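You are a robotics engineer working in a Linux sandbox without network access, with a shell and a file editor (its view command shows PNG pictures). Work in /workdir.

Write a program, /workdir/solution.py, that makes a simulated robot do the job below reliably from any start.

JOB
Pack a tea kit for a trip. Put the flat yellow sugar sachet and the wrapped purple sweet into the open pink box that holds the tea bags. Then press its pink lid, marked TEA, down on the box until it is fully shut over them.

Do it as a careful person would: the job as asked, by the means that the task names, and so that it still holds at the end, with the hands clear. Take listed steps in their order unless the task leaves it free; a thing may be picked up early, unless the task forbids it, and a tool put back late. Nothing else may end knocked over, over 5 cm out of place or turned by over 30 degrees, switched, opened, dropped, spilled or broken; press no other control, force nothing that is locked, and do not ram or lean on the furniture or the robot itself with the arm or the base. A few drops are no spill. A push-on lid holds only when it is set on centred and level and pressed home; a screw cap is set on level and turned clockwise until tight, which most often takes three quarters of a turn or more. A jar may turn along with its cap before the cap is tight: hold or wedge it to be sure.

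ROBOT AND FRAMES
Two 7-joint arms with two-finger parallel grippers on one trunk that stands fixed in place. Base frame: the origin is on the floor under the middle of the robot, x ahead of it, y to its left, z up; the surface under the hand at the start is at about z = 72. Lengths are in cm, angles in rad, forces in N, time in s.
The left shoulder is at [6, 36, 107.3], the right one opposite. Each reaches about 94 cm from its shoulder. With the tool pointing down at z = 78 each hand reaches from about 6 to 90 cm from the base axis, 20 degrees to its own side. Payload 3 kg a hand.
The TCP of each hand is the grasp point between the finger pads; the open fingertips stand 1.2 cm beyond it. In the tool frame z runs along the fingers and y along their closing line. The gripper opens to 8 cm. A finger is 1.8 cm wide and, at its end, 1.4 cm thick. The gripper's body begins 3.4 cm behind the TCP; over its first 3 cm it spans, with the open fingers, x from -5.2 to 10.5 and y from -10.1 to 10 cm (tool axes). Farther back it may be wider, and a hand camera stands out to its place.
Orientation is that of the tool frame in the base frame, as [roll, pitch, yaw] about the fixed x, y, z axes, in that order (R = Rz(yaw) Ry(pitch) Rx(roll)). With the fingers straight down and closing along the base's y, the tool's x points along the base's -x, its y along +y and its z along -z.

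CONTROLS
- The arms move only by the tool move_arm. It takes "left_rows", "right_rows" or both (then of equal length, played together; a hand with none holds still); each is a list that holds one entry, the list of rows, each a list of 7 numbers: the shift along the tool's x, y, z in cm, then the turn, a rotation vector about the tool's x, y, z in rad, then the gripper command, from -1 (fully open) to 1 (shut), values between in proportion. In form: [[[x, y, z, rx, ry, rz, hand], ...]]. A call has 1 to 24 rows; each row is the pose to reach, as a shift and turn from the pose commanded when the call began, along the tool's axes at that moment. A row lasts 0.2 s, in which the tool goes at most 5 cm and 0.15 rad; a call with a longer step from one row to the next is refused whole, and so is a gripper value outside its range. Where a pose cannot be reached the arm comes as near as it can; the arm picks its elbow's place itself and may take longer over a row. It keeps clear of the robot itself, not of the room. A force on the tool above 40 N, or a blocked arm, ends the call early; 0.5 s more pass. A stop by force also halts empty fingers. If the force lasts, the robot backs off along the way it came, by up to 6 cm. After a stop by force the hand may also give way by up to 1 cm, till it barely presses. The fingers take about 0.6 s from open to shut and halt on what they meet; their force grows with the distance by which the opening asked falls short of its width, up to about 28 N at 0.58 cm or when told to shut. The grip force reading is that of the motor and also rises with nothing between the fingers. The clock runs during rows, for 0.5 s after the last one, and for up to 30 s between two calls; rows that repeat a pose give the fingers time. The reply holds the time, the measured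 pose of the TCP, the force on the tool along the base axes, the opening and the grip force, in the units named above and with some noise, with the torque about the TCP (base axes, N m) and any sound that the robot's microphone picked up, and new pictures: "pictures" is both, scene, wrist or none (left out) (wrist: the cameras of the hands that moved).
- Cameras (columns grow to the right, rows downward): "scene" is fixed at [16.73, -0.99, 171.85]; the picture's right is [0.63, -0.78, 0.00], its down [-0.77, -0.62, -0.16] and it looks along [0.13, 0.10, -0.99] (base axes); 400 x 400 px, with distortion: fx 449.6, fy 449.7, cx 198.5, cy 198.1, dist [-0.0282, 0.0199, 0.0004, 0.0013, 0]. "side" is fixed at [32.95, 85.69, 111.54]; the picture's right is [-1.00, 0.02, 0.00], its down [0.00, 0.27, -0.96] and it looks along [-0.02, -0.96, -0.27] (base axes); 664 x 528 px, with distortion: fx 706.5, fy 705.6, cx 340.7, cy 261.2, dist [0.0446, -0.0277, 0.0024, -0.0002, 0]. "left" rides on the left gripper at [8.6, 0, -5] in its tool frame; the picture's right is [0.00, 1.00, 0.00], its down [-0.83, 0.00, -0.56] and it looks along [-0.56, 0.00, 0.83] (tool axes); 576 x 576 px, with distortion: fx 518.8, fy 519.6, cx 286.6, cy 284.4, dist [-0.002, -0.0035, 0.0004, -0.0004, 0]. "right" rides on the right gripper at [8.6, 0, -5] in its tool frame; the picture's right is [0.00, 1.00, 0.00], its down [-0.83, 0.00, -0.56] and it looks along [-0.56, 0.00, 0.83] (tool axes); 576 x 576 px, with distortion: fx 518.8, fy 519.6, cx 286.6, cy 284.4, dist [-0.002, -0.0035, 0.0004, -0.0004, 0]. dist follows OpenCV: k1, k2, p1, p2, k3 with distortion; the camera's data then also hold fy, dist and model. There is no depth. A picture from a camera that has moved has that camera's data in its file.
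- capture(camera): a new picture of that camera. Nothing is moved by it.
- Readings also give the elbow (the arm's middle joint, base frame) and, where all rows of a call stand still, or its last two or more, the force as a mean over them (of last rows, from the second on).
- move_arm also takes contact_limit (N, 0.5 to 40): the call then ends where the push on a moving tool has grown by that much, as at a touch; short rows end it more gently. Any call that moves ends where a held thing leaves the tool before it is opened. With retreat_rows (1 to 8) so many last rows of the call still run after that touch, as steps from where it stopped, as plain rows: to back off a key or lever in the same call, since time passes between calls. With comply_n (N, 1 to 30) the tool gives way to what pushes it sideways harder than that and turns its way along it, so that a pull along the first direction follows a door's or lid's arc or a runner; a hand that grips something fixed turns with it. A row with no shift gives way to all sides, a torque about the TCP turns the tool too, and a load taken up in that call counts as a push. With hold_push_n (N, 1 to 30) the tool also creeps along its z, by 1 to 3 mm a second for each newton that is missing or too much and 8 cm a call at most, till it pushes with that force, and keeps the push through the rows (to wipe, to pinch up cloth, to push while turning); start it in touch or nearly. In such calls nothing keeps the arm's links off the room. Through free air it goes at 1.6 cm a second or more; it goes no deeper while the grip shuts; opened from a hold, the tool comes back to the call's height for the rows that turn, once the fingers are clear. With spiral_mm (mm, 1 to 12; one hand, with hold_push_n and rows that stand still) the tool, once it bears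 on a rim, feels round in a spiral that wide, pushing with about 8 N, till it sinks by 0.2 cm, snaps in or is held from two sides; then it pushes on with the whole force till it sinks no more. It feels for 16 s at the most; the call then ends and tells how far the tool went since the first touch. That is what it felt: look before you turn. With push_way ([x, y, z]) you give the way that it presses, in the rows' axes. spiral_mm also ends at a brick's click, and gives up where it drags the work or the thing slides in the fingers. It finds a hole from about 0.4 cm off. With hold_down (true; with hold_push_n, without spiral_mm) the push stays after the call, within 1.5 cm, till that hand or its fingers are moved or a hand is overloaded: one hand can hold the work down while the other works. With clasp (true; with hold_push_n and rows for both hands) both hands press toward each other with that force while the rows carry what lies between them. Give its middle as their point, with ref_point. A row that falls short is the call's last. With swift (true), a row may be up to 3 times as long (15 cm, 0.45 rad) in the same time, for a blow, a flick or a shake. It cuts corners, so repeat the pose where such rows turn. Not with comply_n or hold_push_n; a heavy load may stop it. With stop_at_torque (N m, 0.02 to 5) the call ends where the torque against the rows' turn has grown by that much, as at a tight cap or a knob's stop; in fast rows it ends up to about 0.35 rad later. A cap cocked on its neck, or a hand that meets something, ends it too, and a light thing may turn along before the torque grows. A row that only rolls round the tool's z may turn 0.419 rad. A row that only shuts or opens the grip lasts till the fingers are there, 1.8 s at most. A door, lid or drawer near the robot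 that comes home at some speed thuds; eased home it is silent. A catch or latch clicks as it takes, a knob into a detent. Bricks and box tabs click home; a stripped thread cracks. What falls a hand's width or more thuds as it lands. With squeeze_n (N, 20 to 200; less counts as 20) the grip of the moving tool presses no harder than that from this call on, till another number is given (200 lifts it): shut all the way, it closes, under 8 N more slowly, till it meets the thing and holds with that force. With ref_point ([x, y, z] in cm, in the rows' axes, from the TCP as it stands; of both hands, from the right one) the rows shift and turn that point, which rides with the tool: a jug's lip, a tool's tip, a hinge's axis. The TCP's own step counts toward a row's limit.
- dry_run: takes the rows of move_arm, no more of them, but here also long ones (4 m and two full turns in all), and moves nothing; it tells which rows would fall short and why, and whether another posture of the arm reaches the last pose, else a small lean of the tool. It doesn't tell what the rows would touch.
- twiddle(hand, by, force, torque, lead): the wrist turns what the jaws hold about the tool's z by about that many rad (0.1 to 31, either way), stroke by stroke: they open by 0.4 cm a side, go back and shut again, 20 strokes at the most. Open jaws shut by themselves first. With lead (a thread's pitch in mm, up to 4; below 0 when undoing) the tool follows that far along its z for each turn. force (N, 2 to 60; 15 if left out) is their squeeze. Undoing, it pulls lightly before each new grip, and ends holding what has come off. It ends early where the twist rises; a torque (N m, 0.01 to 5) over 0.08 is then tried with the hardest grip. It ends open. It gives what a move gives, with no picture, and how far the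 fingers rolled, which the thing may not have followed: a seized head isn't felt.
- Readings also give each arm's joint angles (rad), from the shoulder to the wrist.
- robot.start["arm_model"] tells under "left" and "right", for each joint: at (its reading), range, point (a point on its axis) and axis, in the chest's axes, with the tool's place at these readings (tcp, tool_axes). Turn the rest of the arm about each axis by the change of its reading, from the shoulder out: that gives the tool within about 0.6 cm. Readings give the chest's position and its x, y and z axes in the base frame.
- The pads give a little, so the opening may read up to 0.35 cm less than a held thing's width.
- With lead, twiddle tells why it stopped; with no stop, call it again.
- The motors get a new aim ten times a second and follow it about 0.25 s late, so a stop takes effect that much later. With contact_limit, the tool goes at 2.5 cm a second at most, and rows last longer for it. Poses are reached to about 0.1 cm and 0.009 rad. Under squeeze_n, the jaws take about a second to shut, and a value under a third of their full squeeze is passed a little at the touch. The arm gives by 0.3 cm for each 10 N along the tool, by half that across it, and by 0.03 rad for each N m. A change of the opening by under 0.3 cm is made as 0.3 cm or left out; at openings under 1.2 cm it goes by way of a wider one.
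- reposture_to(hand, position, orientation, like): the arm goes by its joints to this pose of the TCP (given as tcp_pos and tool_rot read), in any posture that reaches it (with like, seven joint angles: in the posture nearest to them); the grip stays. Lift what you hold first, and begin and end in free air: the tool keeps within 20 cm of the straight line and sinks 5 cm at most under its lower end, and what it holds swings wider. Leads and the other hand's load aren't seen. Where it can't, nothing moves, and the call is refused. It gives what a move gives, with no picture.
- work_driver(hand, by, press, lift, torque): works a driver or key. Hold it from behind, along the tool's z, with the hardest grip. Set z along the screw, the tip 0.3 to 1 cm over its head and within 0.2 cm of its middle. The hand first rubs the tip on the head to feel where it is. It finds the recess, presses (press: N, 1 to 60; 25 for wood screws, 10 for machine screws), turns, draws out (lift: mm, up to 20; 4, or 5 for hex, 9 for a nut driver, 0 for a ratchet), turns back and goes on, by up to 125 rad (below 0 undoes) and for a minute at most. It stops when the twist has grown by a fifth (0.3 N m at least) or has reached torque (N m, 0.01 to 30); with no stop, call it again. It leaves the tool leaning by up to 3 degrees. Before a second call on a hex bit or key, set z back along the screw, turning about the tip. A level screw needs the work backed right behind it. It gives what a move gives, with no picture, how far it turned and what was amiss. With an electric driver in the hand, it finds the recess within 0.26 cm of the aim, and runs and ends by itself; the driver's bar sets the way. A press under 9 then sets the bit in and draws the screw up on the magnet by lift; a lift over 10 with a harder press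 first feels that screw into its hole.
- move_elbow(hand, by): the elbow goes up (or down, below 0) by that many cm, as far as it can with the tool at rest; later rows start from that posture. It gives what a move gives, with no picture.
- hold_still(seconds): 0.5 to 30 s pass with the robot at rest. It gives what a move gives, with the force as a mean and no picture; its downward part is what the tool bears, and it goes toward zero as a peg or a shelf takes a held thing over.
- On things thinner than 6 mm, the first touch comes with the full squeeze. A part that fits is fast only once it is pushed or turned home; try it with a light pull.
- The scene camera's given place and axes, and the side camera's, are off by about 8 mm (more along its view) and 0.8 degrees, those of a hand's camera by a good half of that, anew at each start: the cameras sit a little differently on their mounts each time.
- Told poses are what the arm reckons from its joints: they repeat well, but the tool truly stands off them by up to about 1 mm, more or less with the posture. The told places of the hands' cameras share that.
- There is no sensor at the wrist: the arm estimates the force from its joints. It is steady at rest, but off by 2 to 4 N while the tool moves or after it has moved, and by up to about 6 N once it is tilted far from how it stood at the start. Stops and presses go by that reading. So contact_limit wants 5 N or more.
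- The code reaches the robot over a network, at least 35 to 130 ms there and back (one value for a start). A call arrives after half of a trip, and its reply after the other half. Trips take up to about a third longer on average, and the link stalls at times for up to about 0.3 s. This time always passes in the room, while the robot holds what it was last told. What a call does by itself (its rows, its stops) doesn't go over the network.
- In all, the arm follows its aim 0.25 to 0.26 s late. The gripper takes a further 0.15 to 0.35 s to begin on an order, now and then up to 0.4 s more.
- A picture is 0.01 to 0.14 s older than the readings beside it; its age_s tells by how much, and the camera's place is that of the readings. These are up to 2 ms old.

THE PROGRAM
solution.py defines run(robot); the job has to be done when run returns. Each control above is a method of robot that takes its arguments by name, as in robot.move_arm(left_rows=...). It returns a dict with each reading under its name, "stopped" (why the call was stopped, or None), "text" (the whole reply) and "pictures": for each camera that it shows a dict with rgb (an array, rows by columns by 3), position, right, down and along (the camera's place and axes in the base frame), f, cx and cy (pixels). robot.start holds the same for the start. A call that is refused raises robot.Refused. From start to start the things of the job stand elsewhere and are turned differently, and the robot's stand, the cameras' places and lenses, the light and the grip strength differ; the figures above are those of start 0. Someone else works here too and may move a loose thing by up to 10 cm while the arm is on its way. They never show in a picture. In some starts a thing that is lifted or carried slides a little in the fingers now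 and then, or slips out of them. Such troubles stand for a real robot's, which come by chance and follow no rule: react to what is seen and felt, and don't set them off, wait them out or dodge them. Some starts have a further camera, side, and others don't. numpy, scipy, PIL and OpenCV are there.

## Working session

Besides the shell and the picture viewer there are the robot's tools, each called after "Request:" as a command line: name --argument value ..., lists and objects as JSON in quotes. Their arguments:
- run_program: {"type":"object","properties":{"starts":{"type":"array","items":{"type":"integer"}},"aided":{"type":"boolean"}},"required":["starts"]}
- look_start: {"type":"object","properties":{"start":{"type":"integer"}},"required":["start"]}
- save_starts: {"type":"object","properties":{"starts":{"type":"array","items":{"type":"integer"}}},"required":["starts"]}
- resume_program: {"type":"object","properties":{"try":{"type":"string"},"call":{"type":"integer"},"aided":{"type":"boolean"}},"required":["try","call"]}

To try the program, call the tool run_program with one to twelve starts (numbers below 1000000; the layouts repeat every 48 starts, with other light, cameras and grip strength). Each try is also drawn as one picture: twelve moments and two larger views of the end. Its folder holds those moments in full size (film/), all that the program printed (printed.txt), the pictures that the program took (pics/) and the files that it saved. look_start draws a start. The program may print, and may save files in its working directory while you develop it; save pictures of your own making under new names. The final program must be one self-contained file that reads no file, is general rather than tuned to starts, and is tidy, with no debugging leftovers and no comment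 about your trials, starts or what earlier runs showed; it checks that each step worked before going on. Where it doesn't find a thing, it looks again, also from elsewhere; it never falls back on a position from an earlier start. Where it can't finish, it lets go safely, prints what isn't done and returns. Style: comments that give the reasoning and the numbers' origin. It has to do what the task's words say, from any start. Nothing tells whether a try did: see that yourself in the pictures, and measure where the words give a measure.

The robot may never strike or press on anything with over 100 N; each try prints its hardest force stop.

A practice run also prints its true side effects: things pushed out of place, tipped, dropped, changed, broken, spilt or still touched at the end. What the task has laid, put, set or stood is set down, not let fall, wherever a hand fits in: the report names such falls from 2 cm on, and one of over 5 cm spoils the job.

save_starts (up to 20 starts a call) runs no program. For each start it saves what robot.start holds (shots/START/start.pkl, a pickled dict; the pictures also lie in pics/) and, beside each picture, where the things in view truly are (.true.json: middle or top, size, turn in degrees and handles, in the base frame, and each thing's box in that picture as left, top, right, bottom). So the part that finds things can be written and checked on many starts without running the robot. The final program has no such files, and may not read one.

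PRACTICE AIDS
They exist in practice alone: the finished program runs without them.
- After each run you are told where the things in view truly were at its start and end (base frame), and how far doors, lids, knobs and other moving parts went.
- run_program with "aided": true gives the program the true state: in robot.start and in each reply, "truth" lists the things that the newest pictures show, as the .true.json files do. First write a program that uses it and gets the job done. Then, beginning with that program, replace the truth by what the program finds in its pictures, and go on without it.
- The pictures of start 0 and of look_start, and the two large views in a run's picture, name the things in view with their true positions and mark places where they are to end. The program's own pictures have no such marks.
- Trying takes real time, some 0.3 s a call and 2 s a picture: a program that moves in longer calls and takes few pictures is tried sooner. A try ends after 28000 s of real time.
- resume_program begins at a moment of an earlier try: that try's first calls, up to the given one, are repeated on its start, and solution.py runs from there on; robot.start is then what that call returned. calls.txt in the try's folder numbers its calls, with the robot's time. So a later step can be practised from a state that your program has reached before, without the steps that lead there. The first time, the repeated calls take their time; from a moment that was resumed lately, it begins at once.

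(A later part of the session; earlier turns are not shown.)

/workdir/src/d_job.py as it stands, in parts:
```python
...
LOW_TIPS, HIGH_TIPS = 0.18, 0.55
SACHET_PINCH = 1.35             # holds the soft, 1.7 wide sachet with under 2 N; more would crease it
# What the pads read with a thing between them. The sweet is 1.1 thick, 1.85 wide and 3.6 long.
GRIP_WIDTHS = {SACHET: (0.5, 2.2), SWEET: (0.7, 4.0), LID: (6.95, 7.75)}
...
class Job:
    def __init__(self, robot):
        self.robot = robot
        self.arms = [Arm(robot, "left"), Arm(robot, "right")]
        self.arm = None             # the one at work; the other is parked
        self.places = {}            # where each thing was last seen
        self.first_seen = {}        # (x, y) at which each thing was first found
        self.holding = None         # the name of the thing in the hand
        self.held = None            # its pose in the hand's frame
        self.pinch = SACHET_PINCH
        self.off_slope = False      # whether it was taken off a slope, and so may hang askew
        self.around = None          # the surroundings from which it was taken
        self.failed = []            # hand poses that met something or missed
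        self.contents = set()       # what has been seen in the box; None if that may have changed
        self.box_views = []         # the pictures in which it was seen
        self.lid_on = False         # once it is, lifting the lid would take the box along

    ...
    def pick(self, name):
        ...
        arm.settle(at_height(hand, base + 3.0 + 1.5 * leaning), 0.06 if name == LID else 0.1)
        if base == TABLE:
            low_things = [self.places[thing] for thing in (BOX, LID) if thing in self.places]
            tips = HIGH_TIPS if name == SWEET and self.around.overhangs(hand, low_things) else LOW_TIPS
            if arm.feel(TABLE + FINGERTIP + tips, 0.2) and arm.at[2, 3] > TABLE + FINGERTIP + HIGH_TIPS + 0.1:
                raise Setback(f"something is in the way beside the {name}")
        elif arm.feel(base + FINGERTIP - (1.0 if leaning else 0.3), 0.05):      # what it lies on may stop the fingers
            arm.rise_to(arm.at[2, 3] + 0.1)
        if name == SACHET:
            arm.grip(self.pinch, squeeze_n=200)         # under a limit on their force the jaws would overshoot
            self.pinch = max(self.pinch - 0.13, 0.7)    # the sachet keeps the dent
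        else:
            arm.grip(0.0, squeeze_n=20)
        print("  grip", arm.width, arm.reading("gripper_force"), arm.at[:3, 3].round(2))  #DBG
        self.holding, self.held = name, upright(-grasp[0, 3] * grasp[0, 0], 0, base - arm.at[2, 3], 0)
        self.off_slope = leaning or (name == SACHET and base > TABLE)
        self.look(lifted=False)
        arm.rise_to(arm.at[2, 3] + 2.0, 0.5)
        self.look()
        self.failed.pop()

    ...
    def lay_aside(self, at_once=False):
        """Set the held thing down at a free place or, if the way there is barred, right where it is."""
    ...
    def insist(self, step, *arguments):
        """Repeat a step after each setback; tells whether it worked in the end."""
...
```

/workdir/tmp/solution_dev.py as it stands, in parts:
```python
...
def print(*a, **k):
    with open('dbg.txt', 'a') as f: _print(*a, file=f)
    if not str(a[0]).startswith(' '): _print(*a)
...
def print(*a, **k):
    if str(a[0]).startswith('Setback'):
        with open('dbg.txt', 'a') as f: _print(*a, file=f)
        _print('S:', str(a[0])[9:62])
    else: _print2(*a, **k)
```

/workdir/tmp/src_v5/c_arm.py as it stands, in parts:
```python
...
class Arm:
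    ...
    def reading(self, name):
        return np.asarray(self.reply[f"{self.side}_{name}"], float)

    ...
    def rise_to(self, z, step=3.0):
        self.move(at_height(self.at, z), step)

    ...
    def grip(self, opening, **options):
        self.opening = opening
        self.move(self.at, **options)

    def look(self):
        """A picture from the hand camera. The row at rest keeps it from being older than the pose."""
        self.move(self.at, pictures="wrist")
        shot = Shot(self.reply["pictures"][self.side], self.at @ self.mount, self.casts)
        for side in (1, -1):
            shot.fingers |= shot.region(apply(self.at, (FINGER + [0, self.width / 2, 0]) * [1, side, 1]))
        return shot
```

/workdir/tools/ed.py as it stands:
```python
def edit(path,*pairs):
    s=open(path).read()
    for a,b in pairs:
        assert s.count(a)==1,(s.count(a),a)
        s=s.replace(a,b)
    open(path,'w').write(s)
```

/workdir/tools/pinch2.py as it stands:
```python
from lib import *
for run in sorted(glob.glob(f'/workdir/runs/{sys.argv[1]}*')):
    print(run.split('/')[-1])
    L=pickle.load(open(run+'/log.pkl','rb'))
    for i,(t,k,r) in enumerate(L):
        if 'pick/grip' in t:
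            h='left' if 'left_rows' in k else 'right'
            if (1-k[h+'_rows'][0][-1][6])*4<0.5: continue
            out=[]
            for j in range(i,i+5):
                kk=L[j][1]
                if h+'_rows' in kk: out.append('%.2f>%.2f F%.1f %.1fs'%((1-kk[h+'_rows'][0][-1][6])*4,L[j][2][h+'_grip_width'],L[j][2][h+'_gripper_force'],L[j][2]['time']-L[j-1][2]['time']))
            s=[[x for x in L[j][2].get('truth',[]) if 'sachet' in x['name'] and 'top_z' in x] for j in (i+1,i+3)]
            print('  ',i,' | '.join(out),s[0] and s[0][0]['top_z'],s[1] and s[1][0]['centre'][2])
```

Request:
run_program --starts '[160,150]' --aided true

```text
start 160: the program ran to its end; ended at 281 s after 280 calls; force stops 0; side effects: none; picture: runs/033_start160/film.png
truly, at the start (base frame, cm): yellow sugar sachet middle [55.0, -15.0, 72.3]; pink tea box top [43.0, 12.5, 72.3], turned -24.0 degrees; wrapped sweet middle [56.3, 10.3, 72.5], turned -152.0 degrees; pink tea box middle [43.0, 12.5, 74.3], turned -24.0 degrees; tea bag middle [43.0, 12.5, 74.4]; tea bag middle [43.0, 12.5, 73.6]; tea bag middle [43.0, 12.5, 72.8]; pink tea box lid middle [54.0, 24.0, 72.5], turned -90.0 degrees; pink sugar box lid middle [76.5, -10.0, 76.5], turned 28.0 degrees; gold-banded cup middle [69.2, 22.9, 75.5], turned 165.0 degrees; pink sugar box middle [76.5, -10.0, 74.3], turned 28.0 degrees; gold-banded cup middle [71.6, 12.6, 75.5], turned 175.0 degrees
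truly, at the end (base frame, cm): yellow sugar sachet middle [55.0, -15.0, 72.3]; pink tea box top [43.0, 12.5, 72.3], turned -24.0 degrees; wrapped sweet middle [56.3, 10.3, 72.5], turned -152.0 degrees; pink tea box middle [43.0, 12.5, 74.3], turned -24.0 degrees; tea bag middle [43.0, 12.5, 74.4]; tea bag middle [43.0, 12.5, 73.6]; tea bag middle [43.0, 12.5, 72.8]; pink tea box lid middle [54.0, 24.0, 72.5], turned -90.0 degrees; pink sugar box lid middle [76.5, -10.0, 76.5], turned 28.0 degrees; gold-banded cup middle [69.2, 22.9, 75.5], turned 165.0 degrees; pink sugar box middle [76.5, -10.0, 74.3], turned 28.0 degrees; gold-banded cup middle [71.6, 12.6, 75.5], turned 175.0 degrees

start 150: the program ran to its end; ended at 303 s after 280 calls; force stops 0; side effects: none; picture: runs/033_start150/film.png
truly, at the start (base frame, cm): yellow sugar sachet middle [40.0, -10.0, 72.3]; pink tea box top [27.6, 16.5, 72.3], turned -110.0 degrees; wrapped sweet middle [25.8, -10.2, 72.5], turned 31.0 degrees; pink tea box middle [27.6, 16.5, 74.3], turned -110.0 degrees; pink tea box lid middle [39.0, 29.0, 72.5], turned -90.0 degrees; gold-banded cup middle [54.2, 27.9, 75.5], turned 165.0 degrees; gold-banded cup middle [56.6, 17.6, 75.5], turned 175.0 degrees; tea bag middle [27.6, 16.5, 74.4]; tea bag middle [27.6, 16.5, 73.6]; pink sugar box lid middle [61.5, -5.0, 76.5], turned 28.0 degrees; pink sugar box middle [61.5, -5.0, 74.3], turned 28.0 degrees; small paper scrap middle [70.4, 42.7, 72.1], its own corners [[69.9, 43.8, 72.1], [69.9, 41.6, 72.1], [70.9, 41.6, 72.1], [70.9, 43.8, 72.0]], 100% lying open; sponge middle [57.0, -28.0, 73.6]
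truly, at the end (base frame, cm): yellow sugar sachet middle [40.0, -10.0, 72.3]; pink tea box top [27.6, 16.5, 72.3], turned -110.0 degrees; wrapped sweet middle [25.8, -10.2, 72.5], turned 31.0 degrees; pink tea box middle [27.6, 16.5, 74.3], turned -110.0 degrees; pink tea box lid middle [39.0, 29.0, 72.5], turned -90.0 degrees; gold-banded cup middle [54.2, 27.9, 75.5], turned 165.0 degrees; gold-banded cup middle [56.6, 17.6, 75.5], turned 175.0 degrees; tea bag middle [27.6, 16.5, 74.4]; tea bag middle [27.6, 16.5, 73.6]; pink sugar box lid middle [61.5, -5.0, 76.5], turned 28.0 degrees; pink sugar box middle [61.5, -5.0, 74.3], turned 28.0 degrees; small paper scrap middle [70.4, 42.7, 72.1], its own corners [[69.9, 43.8, 72.1], [69.9, 41.6, 72.1], [70.9, 41.6, 72.1], [70.9, 43.8, 72.0]], 100% lying open; sponge middle [57.0, -28.0, 73.6]
```

```bash
cd /workdir; paste runs/033_start160/grip.txt runs/033_start150/grip.txt | expand -t 58
```

```text
1.50>1.53 d-0.22 | 1.24 1.2s | 1.24 0.8s | 1.24 1.1s      1.50>1.53 d-0.22 | 1.22 1.4s | 1.22 0.8s | 1.22 1.2s
1.50>1.53 d-0.18 | 1.24 1.2s | 1.24 0.8s | 1.24 1.1s      1.50>1.53 d-0.18 | 1.22 1.3s | 1.22 0.9s | 1.22 1.2s
1.50>1.53 d-0.14 | 1.53 0.7s | 1.53 0.8s | 1.53 1.1s      1.50>1.53 d-0.14 | 1.53 0.8s | 1.53 0.8s | 1.53 1.2s
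1.50>1.53 d-0.11 | 1.53 0.7s | 1.53 0.8s | 1.53 1.1s      1.50>1.53 d-0.11 | 1.53 0.8s | 1.53 0.9s | 1.53 1.2s
1.50>1.53 d-0.08 | 1.53 0.7s | 1.53 0.8s | 1.53 1.1s      1.50>1.53 d-0.08 | 1.53 0.8s | 1.53 0.8s | 1.53 1.3s
1.50>1.53 d-0.05 | 1.53 0.7s | 1.53 0.7s | 1.53 1.2s      1.50>1.53 d-0.05 | 1.53 0.9s | 1.53 0.8s | 1.53 1.2s
1.50>1.53 d-0.02 | 1.53 0.7s | 1.53 0.7s | 1.53 1.2s      1.50>1.53 d-0.02 | 1.53 0.8s | 1.53 0.8s | 1.53 1.3s
1.50>1.53 d+0.02 | 1.53 0.7s | 1.53 0.7s | 1.53 1.3s      1.50>1.53 d+0.02 | 1.53 0.9s | 1.53 0.8s | 1.53 1.2s
1.50>1.53 d+0.05 | 1.53 0.7s | 1.53 0.7s | 1.53 1.2s      1.50>1.53 d+0.05 | 1.53 0.8s | 1.53 0.8s | 1.53 1.3s
1.50>1.53 d+0.08 | 1.53 0.8s | 1.53 0.7s | 1.53 1.2s      1.50>1.53 d+0.08 | 1.53 0.9s | 1.53 0.8s | 1.53 1.2s
1.50>1.53 d+0.11 | 1.53 0.7s | 1.53 0.8s | 1.53 1.1s      1.50>1.53 d+0.11 | 1.53 0.8s | 1.53 0.8s | 1.53 1.3s
1.50>1.53 d+0.14 | 1.53 0.7s | 1.53 0.7s | 1.53 1.2s      1.50>1.53 d+0.14 | 1.53 0.9s | 1.53 0.8s | 1.53 1.2s
1.50>1.53 d+0.18 | 1.53 0.7s | 1.53 0.7s | 1.53 1.2s      1.50>1.53 d+0.18 | 1.53 0.8s | 1.53 0.9s | 1.53 1.2s
1.50>1.53 d+0.22 | 1.85 1.2s | 1.85 0.7s | 1.85 1.2s      1.50>1.53 d+0.22 | 1.84 1.4s | 1.84 0.8s | 1.84 1.3s
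1.30>1.34 d-0.22 | 1.03 1.4s | 1.03 0.7s | 1.03 1.2s      1.30>1.33 d-0.22 | 1.03 1.6s | 1.03 0.8s | 1.03 1.2s
1.30>1.32 d-0.18 | 1.13 1.4s | 1.13 0.7s | 1.13 1.2s      1.30>1.33 d-0.18 | 1.12 1.3s | 1.12 0.9s | 1.12 1.2s
1.30>1.32 d-0.14 | 1.32 0.8s | 1.32 0.7s | 1.32 1.2s      1.30>1.31 d-0.14 | 1.31 0.8s | 1.31 0.8s | 1.31 1.3s
1.30>1.32 d-0.11 | 1.32 0.8s | 1.32 0.7s | 1.32 1.2s      1.30>1.31 d-0.11 | 1.31 0.9s | 1.31 0.8s | 1.31 1.2s
1.30>1.32 d-0.08 | 1.32 0.8s | 1.32 0.7s | 1.32 1.2s      1.30>1.31 d-0.08 | 1.31 0.8s | 1.31 0.8s | 1.31 1.3s
1.30>1.32 d-0.05 | 1.32 0.8s | 1.32 0.7s | 1.32 1.1s      1.30>1.31 d-0.05 | 1.31 0.9s | 1.31 0.8s | 1.31 1.2s
1.30>1.32 d-0.02 | 1.32 0.8s | 1.32 0.7s | 1.32 1.1s      1.30>1.31 d-0.02 | 1.31 0.8s | 1.31 0.8s | 1.31 1.3s
1.30>1.32 d+0.02 | 1.32 0.8s | 1.32 0.7s | 1.32 1.1s      1.30>1.31 d+0.02 | 1.31 0.9s | 1.31 0.8s | 1.31 1.2s
1.30>1.32 d+0.05 | 1.32 0.8s | 1.32 0.7s | 1.32 1.1s      1.30>1.31 d+0.05 | 1.31 0.8s | 1.31 0.9s | 1.31 1.2s
1.30>1.32 d+0.08 | 1.32 0.7s | 1.32 0.8s | 1.32 1.1s      1.30>1.31 d+0.08 | 1.31 0.9s | 1.31 0.8s | 1.31 1.2s
1.30>1.32 d+0.11 | 1.32 0.7s | 1.32 0.8s | 1.32 1.1s      1.30>1.31 d+0.11 | 1.31 0.8s | 1.31 0.9s | 1.31 1.2s
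1.30>1.32 d+0.14 | 1.32 0.7s | 1.32 0.8s | 1.32 1.1s      1.30>1.31 d+0.14 | 1.31 0.9s | 1.31 0.8s | 1.31 1.2s
1.30>1.32 d+0.18 | 1.32 0.7s | 1.32 0.8s | 1.32 1.1s      1.30>1.31 d+0.18 | 1.31 0.8s | 1.31 0.9s | 1.31 1.2s
1.30>1.32 d+0.22 | 1.64 1.2s | 1.64 0.8s | 1.64 1.1s      1.30>1.31 d+0.22 | 1.62 1.3s | 1.62 0.8s | 1.62 1.3s
1.15>1.13 d-0.22 | 1.01 1.3s | 1.01 0.8s | 1.01 1.1s      1.15>1.12 d-0.22 | 0.85 1.4s | 0.85 0.9s | 0.85 1.2s
1.15>1.09 d-0.18 | 1.01 1.4s | 1.01 0.7s | 1.01 1.2s      1.15>1.13 d-0.18 | 0.88 1.4s | 0.88 0.8s | 0.88 1.3s
1.15>1.09 d-0.14 | 1.01 1.7s | 1.01 0.7s | 1.01 1.2s      1.15>1.19 d-0.14 | 0.95 1.4s | 0.95 0.8s | 0.95 1.3s
1.15>1.09 d-0.11 | 1.09 0.8s | 1.09 0.7s | 1.09 1.2s      1.15>1.15 d-0.11 | 1.04 1.6s | 1.04 0.8s | 1.04 1.2s
1.15>1.09 d-0.08 | 1.09 0.8s | 1.09 0.7s | 1.09 1.2s      1.15>1.15 d-0.08 | 1.15 0.8s | 1.15 0.8s | 1.15 1.3s
1.15>1.09 d-0.05 | 1.09 0.8s | 1.09 0.7s | 1.09 1.1s      1.15>1.15 d-0.05 | 1.15 0.9s | 1.15 0.8s | 1.15 1.2s
1.15>1.09 d-0.02 | 1.09 0.8s | 1.09 0.7s | 1.09 1.1s      1.15>1.15 d-0.02 | 1.15 0.8s | 1.15 0.8s | 1.15 1.3s
1.15>1.09 d+0.02 | 1.09 0.8s | 1.09 0.7s | 1.09 1.1s      1.15>1.15 d+0.02 | 1.15 0.9s | 1.15 0.8s | 1.15 1.2s
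1.15>1.09 d+0.05 | 1.09 0.8s | 1.09 0.7s | 1.09 1.1s      1.15>1.15 d+0.05 | 1.15 0.8s | 1.15 0.9s | 1.15 1.2s
1.15>1.09 d+0.08 | 1.09 0.7s | 1.09 0.8s | 1.09 1.1s      1.15>1.15 d+0.08 | 1.15 0.8s | 1.15 0.8s | 1.15 1.3s
1.15>1.09 d+0.11 | 1.09 0.8s | 1.09 0.7s | 1.09 1.1s      1.15>1.15 d+0.11 | 1.15 0.8s | 1.15 0.9s | 1.15 1.2s
1.15>1.09 d+0.14 | 1.41 1.2s | 1.41 0.8s | 1.41 1.1s      1.15>1.15 d+0.14 | 1.15 0.8s | 1.15 0.8s | 1.15 1.3s
1.15>1.09 d+0.18 | 1.41 1.2s | 1.41 0.8s | 1.41 1.1s      1.15>1.15 d+0.18 | 1.15 0.8s | 1.15 0.9s | 1.15 1.2s
1.15>1.09 d+0.22 | 1.41 1.2s | 1.41 0.8s | 1.41 1.1s      1.15>1.15 d+0.22 | 1.46 1.3s | 1.46 0.8s | 1.46 1.3s
0.90>0.80 d-0.22 | 0.80 0.7s | 0.80 0.8s | 0.80 1.1s      0.90>0.92 d-0.22 | 0.61 1.4s | 0.61 0.8s | 0.61 1.2s
0.90>0.82 d-0.18 | 0.82 0.7s | 0.82 0.8s | 0.82 1.1s      0.90>0.83 d-0.18 | 0.83 0.8s | 0.83 0.8s | 0.83 1.3s
0.90>0.82 d-0.14 | 0.82 0.7s | 0.82 0.8s | 0.82 1.1s      0.90>0.85 d-0.14 | 0.85 0.9s | 0.85 0.8s | 0.85 1.2s
0.90>0.84 d-0.11 | 0.84 0.7s | 0.84 0.7s | 0.84 1.2s      0.90>0.86 d-0.11 | 0.86 0.8s | 0.86 0.9s | 0.86 1.2s
0.90>0.88 d-0.08 | 0.88 0.7s | 0.88 0.7s | 0.88 1.2s      0.90>0.95 d-0.08 | 0.95 0.8s | 0.95 0.8s | 0.95 1.2s
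0.90>0.97 d-0.05 | 0.97 0.8s | 0.97 0.7s | 0.97 1.2s      0.90>0.88 d-0.05 | 0.88 0.8s | 0.88 0.9s | 0.88 1.2s
0.90>0.90 d-0.02 | 0.90 0.7s | 0.90 0.7s | 0.90 1.2s      0.90>0.99 d-0.02 | 0.99 0.8s | 0.99 0.8s | 0.99 1.3s
0.90>0.84 d+0.02 | 0.84 0.8s | 0.84 0.7s | 0.84 1.2s      0.90>0.97 d+0.02 | 0.97 0.8s | 0.97 0.9s | 0.97 1.2s
0.90>0.86 d+0.05 | 0.86 0.8s | 0.86 0.7s | 0.86 1.2s      0.90>0.95 d+0.05 | 0.95 0.8s | 0.95 0.8s | 0.95 1.3s
0.90>0.92 d+0.08 | 0.92 0.8s | 0.92 0.7s | 0.92 1.1s      0.90>0.90 d+0.08 | 0.90 0.9s | 0.90 0.8s | 0.90 1.2s
0.90>0.84 d+0.11 | 1.05 1.4s | 1.05 0.7s | 1.05 1.1s      0.90>1.01 d+0.11 | 1.01 0.8s | 1.01 0.8s | 1.01 1.3s
0.90>0.86 d+0.14 | 1.07 1.5s | 1.07 0.7s | 1.07 1.1s      0.90>0.99 d+0.14 | 0.99 0.9s | 0.99 0.8s | 0.99 1.2s
0.90>0.94 d+0.18 | 1.05 1.5s | 1.05 0.7s | 1.05 1.1s      0.90>0.97 d+0.18 | 0.97 0.8s | 0.97 0.9s | 0.97 1.2s
0.90>0.88 d+0.22 | 1.07 1.4s | 1.07 0.8s | 1.07 1.1s      0.90>0.97 d+0.22 | 1.17 1.6s | 1.17 0.8s | 1.17 1.2s
```

```bash
cd /workdir/tools; python pinch2.py 021 | cut -c1-150; python pinch2.py 020 | cut -c1-150
```

```text
021_start10
   38 1.30>1.29 F1.0 1.4s | 1.30>1.29 F1.6 1.1s | 1.30>1.29 F1.3 0.8s | 1.30>1.29 F1.0 1.2s | 1.30>1.29 F0.7 2.6s 73.8 80.4
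021_start14
   36 1.30>1.19 F1.1 1.3s | 1.30>1.16 F1.5 1.0s | 1.30>1.16 F0.8 0.8s | 1.30>1.16 F1.5 0.9s | 1.30>1.16 F1.1 2.6s 73.9 77.9
021_start16
   35 1.30>1.27 F1.1 1.8s | 1.30>1.25 F1.6 1.2s | 1.30>1.25 F1.4 0.8s | 1.30>1.25 F0.4 1.3s | 1.30>1.25 F1.0 5.0s 73.9 80.4
021_start17
   36 1.30>1.10 F1.7 1.5s | 1.30>1.40 F0.1 1.0s | 1.30>1.40 F0.0 0.8s | 1.30>1.40 F0.1 1.0s | 1.30>1.40 F0.0 1.9s 72.9 72.4
   73 1.30>1.32 F0.8 1.3s | 1.30>1.32 F0.8 1.0s | 1.30>1.32 F0.5 0.8s | 1.30>1.32 F1.0 1.0s | 1.30>1.32 F1.0 2.1s 73.9 78.0
021_start18
   37 1.30>1.15 F1.5 1.4s | 1.30>1.12 F1.8 1.1s | 1.30>1.12 F1.7 0.8s | 1.30>1.12 F0.4 1.3s | 1.30>1.12 F1.5 1.9s 74.0 80.4
021_start19
   36 1.30>1.33 F1.5 1.6s | 1.30>1.33 F1.4 1.2s | 1.30>1.33 F1.5 0.7s | 1.30>1.33 F1.4 1.2s | 1.30>1.33 F1.3 4.8s 73.8 78.0
021_start21
   37 1.30>1.18 F1.9 1.2s | 1.30>1.18 F1.4 0.9s | 1.30>1.18 F1.1 0.8s | 1.30>1.18 F1.1 1.2s | 1.30>1.15 F1.3 3.1s 73.9 80.4
021_start22
   37 1.30>1.33 F1.6 1.6s | 1.30>1.33 F1.8 1.1s | 1.30>1.33 F1.6 0.8s | 1.30>1.33 F2.2 1.2s | 1.30>1.32 F1.0 2.0s 73.8 78.0
021_start23
   37 1.30>1.29 F2.0 1.6s | 1.30>1.29 F1.1 0.9s | 1.30>1.29 F0.9 0.8s | 1.30>1.29 F1.2 1.0s | 1.30>1.27 F1.3 1.8s 73.9 77.9
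021_start24
   36 1.30>1.12 F1.7 1.5s | 1.30>1.41 F0.1 1.5s | 1.30>1.41 F0.0 0.7s | 1.30>1.41 F0.0 1.0s | 1.30>1.41 F0.1 4.2s 72.9 72.4
   74 1.30>1.33 F0.4 5.6s | 1.30>1.33 F0.8 1.1s | 1.30>1.33 F0.9 0.8s | 1.30>1.33 F0.3 1.0s | 1.30>1.33 F0.7 4.1s 73.9 78.0
021_start25
   36 1.30>1.10 F2.1 1.5s | 1.30>1.40 F0.1 1.5s | 1.30>1.40 F0.1 0.7s | 1.30>1.40 F0.0 1.3s | 1.30>1.40 F0.1 3.6s 72.9 72.4
   77 1.30>1.30 F0.6 1.6s | 1.30>1.30 F0.5 1.1s | 1.30>1.30 F0.5 0.8s | 1.30>1.30 F1.0 1.0s | 1.30>1.30 F0.8 3.5s 73.8 78.0
021_start26
   35 1.30>1.25 F1.4 1.8s | 1.30>1.23 F1.2 1.3s | 1.30>1.23 F1.7 0.8s | 1.30>1.23 F1.1 1.3s | 1.30>1.23 F1.4 4.0s 74.0 80.4
020_start0
   36 1.30>1.15 F1.5 1.4s | 1.30>1.15 F1.3 1.1s | 1.30>1.15 F1.0 0.8s | 1.30>1.15 F1.4 1.0s | 1.30>1.11 F1.2 2.8s 74.0 78.0
020_start10
   38 1.30>1.29 F1.4 1.3s | 1.30>1.29 F0.6 1.2s | 1.30>1.29 F1.7 0.7s | 1.30>1.29 F1.1 1.2s | 1.30>1.29 F1.3 2.6s 73.8 80.4
020_start11
   35 1.30>1.27 F0.9 1.6s | 1.30>1.27 F1.7 1.0s | 1.30>1.27 F1.4 0.9s | 1.30>1.27 F1.1 1.0s | 1.30>1.27 F0.9 1.4s 73.9 78.0
020_start12
   36 1.30>1.22 F1.8 1.6s | 1.30>1.22 F1.4 1.1s | 1.30>1.22 F1.3 0.8s | 1.30>1.22 F1.5 0.9s | 1.30>1.22 F1.5 1.6s 73.9 78.0
020_start13
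   36 1.30>1.16 F1.1 1.7s | 1.30>1.16 F0.9 0.9s | 1.30>1.16 F1.5 0.8s | 1.30>1.16 F0.7 1.0s | 1.30>1.16 F1.3 1.3s 74.0 78.0
020_start2
   36 1.30>1.33 F1.1 1.1s | 1.30>1.33 F1.6 1.2s | 1.30>1.33 F1.4 0.7s | 1.30>1.33 F0.9 1.0s | 1.30>1.33 F1.5 3.9s 73.8 77.9
020_start3
   35 1.30>1.15 F1.5 2.4s | 1.30>1.24 F0.5 1.2s | 1.30>1.24 F0.7 0.8s | 1.30>1.24 F1.4 1.0s | 1.30>1.24 F0.7 3.2s 74.0 78.0
020_start4
   36 1.30>1.16 F1.5 2.5s | 1.30>1.16 F1.3 1.2s | 1.30>1.16 F1.5 0.9s | 1.30>1.16 F1.5 1.1s | 1.30>1.16 F1.0 1.8s 73.9 78.0
020_start5
   35 1.30>1.20 F1.4 1.6s | 1.30>1.20 F0.3 1.2s | 1.30>1.20 F1.0 0.8s | 1.30>1.20 F1.8 1.3s | 1.30>1.20 F1.7 1.8s 73.9 78.0
020_start6
   37 1.30>1.33 F1.7 1.1s | 1.30>1.33 F1.0 1.0s | 1.30>1.33 F1.3 0.7s | 1.30>1.33 F1.7 1.2s | 1.30>1.31 F1.4 2.5s 73.8 80.4
020_start7
   36 1.30>1.32 F1.7 1.6s | 1.30>1.32 F1.4 1.2s | 1.30>1.32 F0.9 0.8s | 1.30>1.32 F0.9 1.0s | 1.30>1.30 F1.4 2.2s 73.8 78.0
020_start9
   35 1.30>1.12 F1.3 1.6s | 1.30>1.12 F0.9 1.1s | 1.30>1.12 F1.2 0.8s | 1.30>1.12 F1.0 1.2s | 1.30>1.12 F1.1 1.4s 74.0 80.3
```

```bash
cd /workdir/tools; python pinch2.py 022 | cut -c1-150; python pinch2.py 023 | cut -c1-150
```

```text
022_start17
   36 1.30>1.10 F1.6 1.6s | 1.10>1.56 F0.1 1.7s | 1.10>1.06 F0.0 0.8s | 1.10>1.06 F0.1 1.0s | 1.10>1.06 F0.0 1.9s 73.0 72.4
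   73 1.05>1.00 F1.8 1.7s | 1.00>1.00 F1.6 1.2s | 1.00>1.00 F1.3 0.8s | 1.00>1.00 F1.8 1.2s | 1.00>1.00 F1.8 2.2s 74.1 78.0
022_start18
   37 1.30>1.15 F1.5 1.4s | 1.15>1.12 F1.5 1.3s | 1.15>1.12 F1.2 0.8s | 1.15>1.12 F1.1 1.3s | 1.15>1.12 F0.7 1.9s 74.0 80.3
022_start27
   37 1.30>1.29 F2.0 1.7s | 1.29>1.29 F1.0 1.3s | 1.29>1.29 F1.7 0.8s | 1.29>1.29 F1.6 1.3s | 1.29>1.29 F1.6 1.6s 73.9 80.3
022_start28
   39 1.30>1.34 F1.5 1.3s | 1.34>1.34 F1.1 1.2s | 1.34>1.34 F1.6 0.9s | 1.34>1.34 F1.0 1.3s | 1.34>1.34 F1.2 5.4s 73.8 80.3
022_start29
   36 1.30>1.29 F1.8 1.5s | 1.29>1.29 F1.5 1.2s | 1.29>1.29 F1.5 0.7s | 1.29>1.29 F1.1 1.3s | 1.29>1.29 F1.1 3.7s 73.8 80.4
022_start30
   35 1.30>1.28 F1.8 1.4s | 1.28>1.26 F1.3 1.0s | 1.28>1.26 F1.7 0.8s | 1.28>1.26 F0.9 1.2s | 1.28>1.26 F1.6 4.0s 73.9 80.4
022_start31
   36 1.30>1.33 F0.6 1.3s | 1.33>1.33 F0.9 1.2s | 1.33>1.33 F1.0 0.8s | 1.33>1.33 F0.9 1.4s | 1.33>1.33 F1.2 2.0s 73.8 80.3
022_start49
   36 1.30>1.33 F1.3 1.3s | 1.33>1.33 F1.4 0.9s | 1.33>1.33 F1.2 0.8s | 1.33>1.33 F1.5 1.1s | 1.33>1.33 F1.4 4.4s 73.8 80.4
022_start56
   36 1.30>1.33 F1.6 1.4s | 1.33>1.33 F1.1 1.1s | 1.33>1.29 F1.4 0.8s | 1.33>1.29 F1.1 1.1s | 1.33>1.29 F1.1 4.6s 73.8 80.3
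022_start63
   35 1.30>1.25 F1.7 1.6s | 1.25>1.25 F1.4 1.2s | 1.25>1.25 F1.2 0.7s | 1.25>1.25 F0.9 1.4s | 1.25>1.25 F1.4 4.5s 73.9 80.4
022_start68
   36 1.30>1.10 F1.5 1.4s | 1.10>1.10 F1.1 1.1s | 1.10>1.10 F0.9 0.8s | 1.10>1.10 F1.5 1.2s | 1.10>1.10 F1.2 3.8s 73.9 80.4
022_start72
   36 1.30>1.12 F1.1 1.8s | 1.12>1.10 F1.0 1.2s | 1.12>1.10 F1.6 0.8s | 1.12>1.10 F1.0 1.3s | 1.12>1.10 F0.7 4.2s 73.9 80.3
023_start1
   37 1.30>1.32 F1.1 1.5s | 1.31>1.32 F1.5 1.2s | 1.31>1.32 F1.3 0.8s | 1.31>1.32 F0.9 1.2s | 1.31>1.32 F1.3 4.4s 73.8 80.3
023_start104
   36 1.30>1.15 F1.8 1.4s | 1.23>1.15 F1.5 1.0s | 1.23>1.15 F1.7 0.7s | 1.23>1.15 F1.2 1.3s | 1.23>1.15 F1.2 4.6s 74.0 80.3
023_start17
   37 1.30>1.10 F1.2 1.6s | 1.20>1.10 F0.0 1.5s | 1.20>1.10 F0.1 0.7s | 1.20>1.10 F0.1 1.0s | 1.20>1.10 F0.1 2.0s 72.9 72.4
   74 1.05>1.00 F0.6 2.4s | 1.02>1.00 F0.4 1.0s | 1.02>1.00 F0.7 0.7s | 1.02>1.00 F0.0 1.0s | 1.02>1.00 F0.2 2.2s 74.2 78.2
023_start20
   37 1.30>1.14 F1.5 1.3s | 1.22>1.12 F2.0 1.0s | 1.22>1.12 F1.1 0.7s | 1.22>1.12 F1.5 1.2s | 1.22>1.12 F1.2 3.8s 74.0 80.4
023_start24
   36 1.30>1.12 F1.2 1.6s | 1.21>1.10 F1.3 1.1s | 1.21>1.10 F1.3 0.8s | 1.21>1.10 F1.2 1.2s | 1.21>1.10 F1.4 4.1s 73.9 80.4
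023_start25
   36 1.30>1.08 F1.6 1.6s | 1.19>1.08 F1.7 1.1s | 1.19>1.08 F1.2 0.8s | 1.19>1.08 F1.6 1.2s | 1.19>1.06 F0.5 3.3s 74.0 80.4
023_start28
   39 1.30>1.34 F1.0 1.3s | 1.32>1.34 F1.4 1.2s | 1.32>1.34 F1.6 0.8s | 1.32>1.34 F1.5 1.3s | 1.32>1.34 F0.5 5.5s 73.7 80.4
023_start50
   36 1.30>1.33 F1.9 1.6s | 1.31>1.33 F1.3 1.0s | 1.31>1.33 F1.2 0.8s | 1.31>1.33 F1.4 1.3s | 1.31>1.33 F1.6 3.8s 73.8 80.4
023_start57
   36 1.30>1.12 F1.6 1.6s | 1.21>1.12 F1.3 1.2s | 1.21>1.12 F1.1 0.8s | 1.21>1.12 F1.6 1.2s | 1.21>1.12 F1.4 1.6s 73.9 80.4
023_start66
   37 1.30>1.30 F1.2 1.4s | 1.30>1.29 F1.7 1.2s | 1.30>1.29 F1.2 0.7s | 1.30>1.29 F1.3 1.3s | 1.30>1.29 F0.8 1.7s 73.9 80.4
023_start79
   35 1.30>1.26 F1.6 1.6s | 1.28>1.25 F1.5 1.1s | 1.28>1.25 F1.6 0.8s | 1.28>1.25 F1.7 1.2s | 1.28>1.25 F1.4 2.0s 73.8 80.4
023_start99
   35 1.30>1.32 F1.4 1.6s | 1.31>1.32 F1.2 1.1s | 1.31>1.32 F1.3 0.8s | 1.31>1.32 F0.6 1.3s | 1.31>1.32 F1.4 3.2s 73.8 80.4
```

```bash
cd /workdir; python - <<'E'
import sys; sys.path.insert(0,'tools')
from ed import edit
edit('src/d_job.py',
('''SACHET_PINCH = 1.35             # holds the soft, 1.7 wide sachet with under 2 N; more would crease it
''',''),
('''        self.pinch = SACHET_PINCH
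''',''),
('''        if name == SACHET:
            arm.grip(self.pinch, squeeze_n=200)         # under a limit on their force the jaws would overshoot
            self.pinch = max(self.pinch - 0.13, 0.7)    # the sachet keeps the dent
        else:
''','''        if name == SACHET:
            arm.pinch()
        else:
'''))
edit('src/c_arm.py',
('''    def look(self):
''','''    def pinch(self):
        """Hold the soft, 1.7 wide sachet by its own spring of about 1.3 N; the least squeeze would crush it.

        It keeps every dent, so the jaws close by their least step of 0.3 until it
        pushes back. They may overshoot and would then open again, so they are told
        to stay where they landed. Empty, they read under 0.3 N.
        """
        for opening in (1.4, 1.1, 0.8):
            self.grip(opening, squeeze_n=200)
            forces = []
            for _ in range(4):
                self.grip(self.width)
                forces.append(self.reading("gripper_force"))
            print("   pinch", opening, self.width, np.array(forces))  #DBG
            if np.mean(forces[1:]) > 0.6:
                return

    def look(self):
'''))
E
cat > tools/x7.py <<'E'

def run(robot):
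    job=Job(robot)
    job.insist(job.find,BOX)
    job.arms[0].grip(8.0,squeeze_n=20) if robot.start['left_tcp_pos'][0]*100%2<1 else None
    def cycle():
        job.pick(SACHET); job.arm.rise_to(78); job.look(); job.lay_aside(True)
    for k in range(2): job.insist(cycle)
    job.insist(job.pack,SACHET)
E
tools/build.sh tools/x7.py
```

```text
1286 solution.py
```

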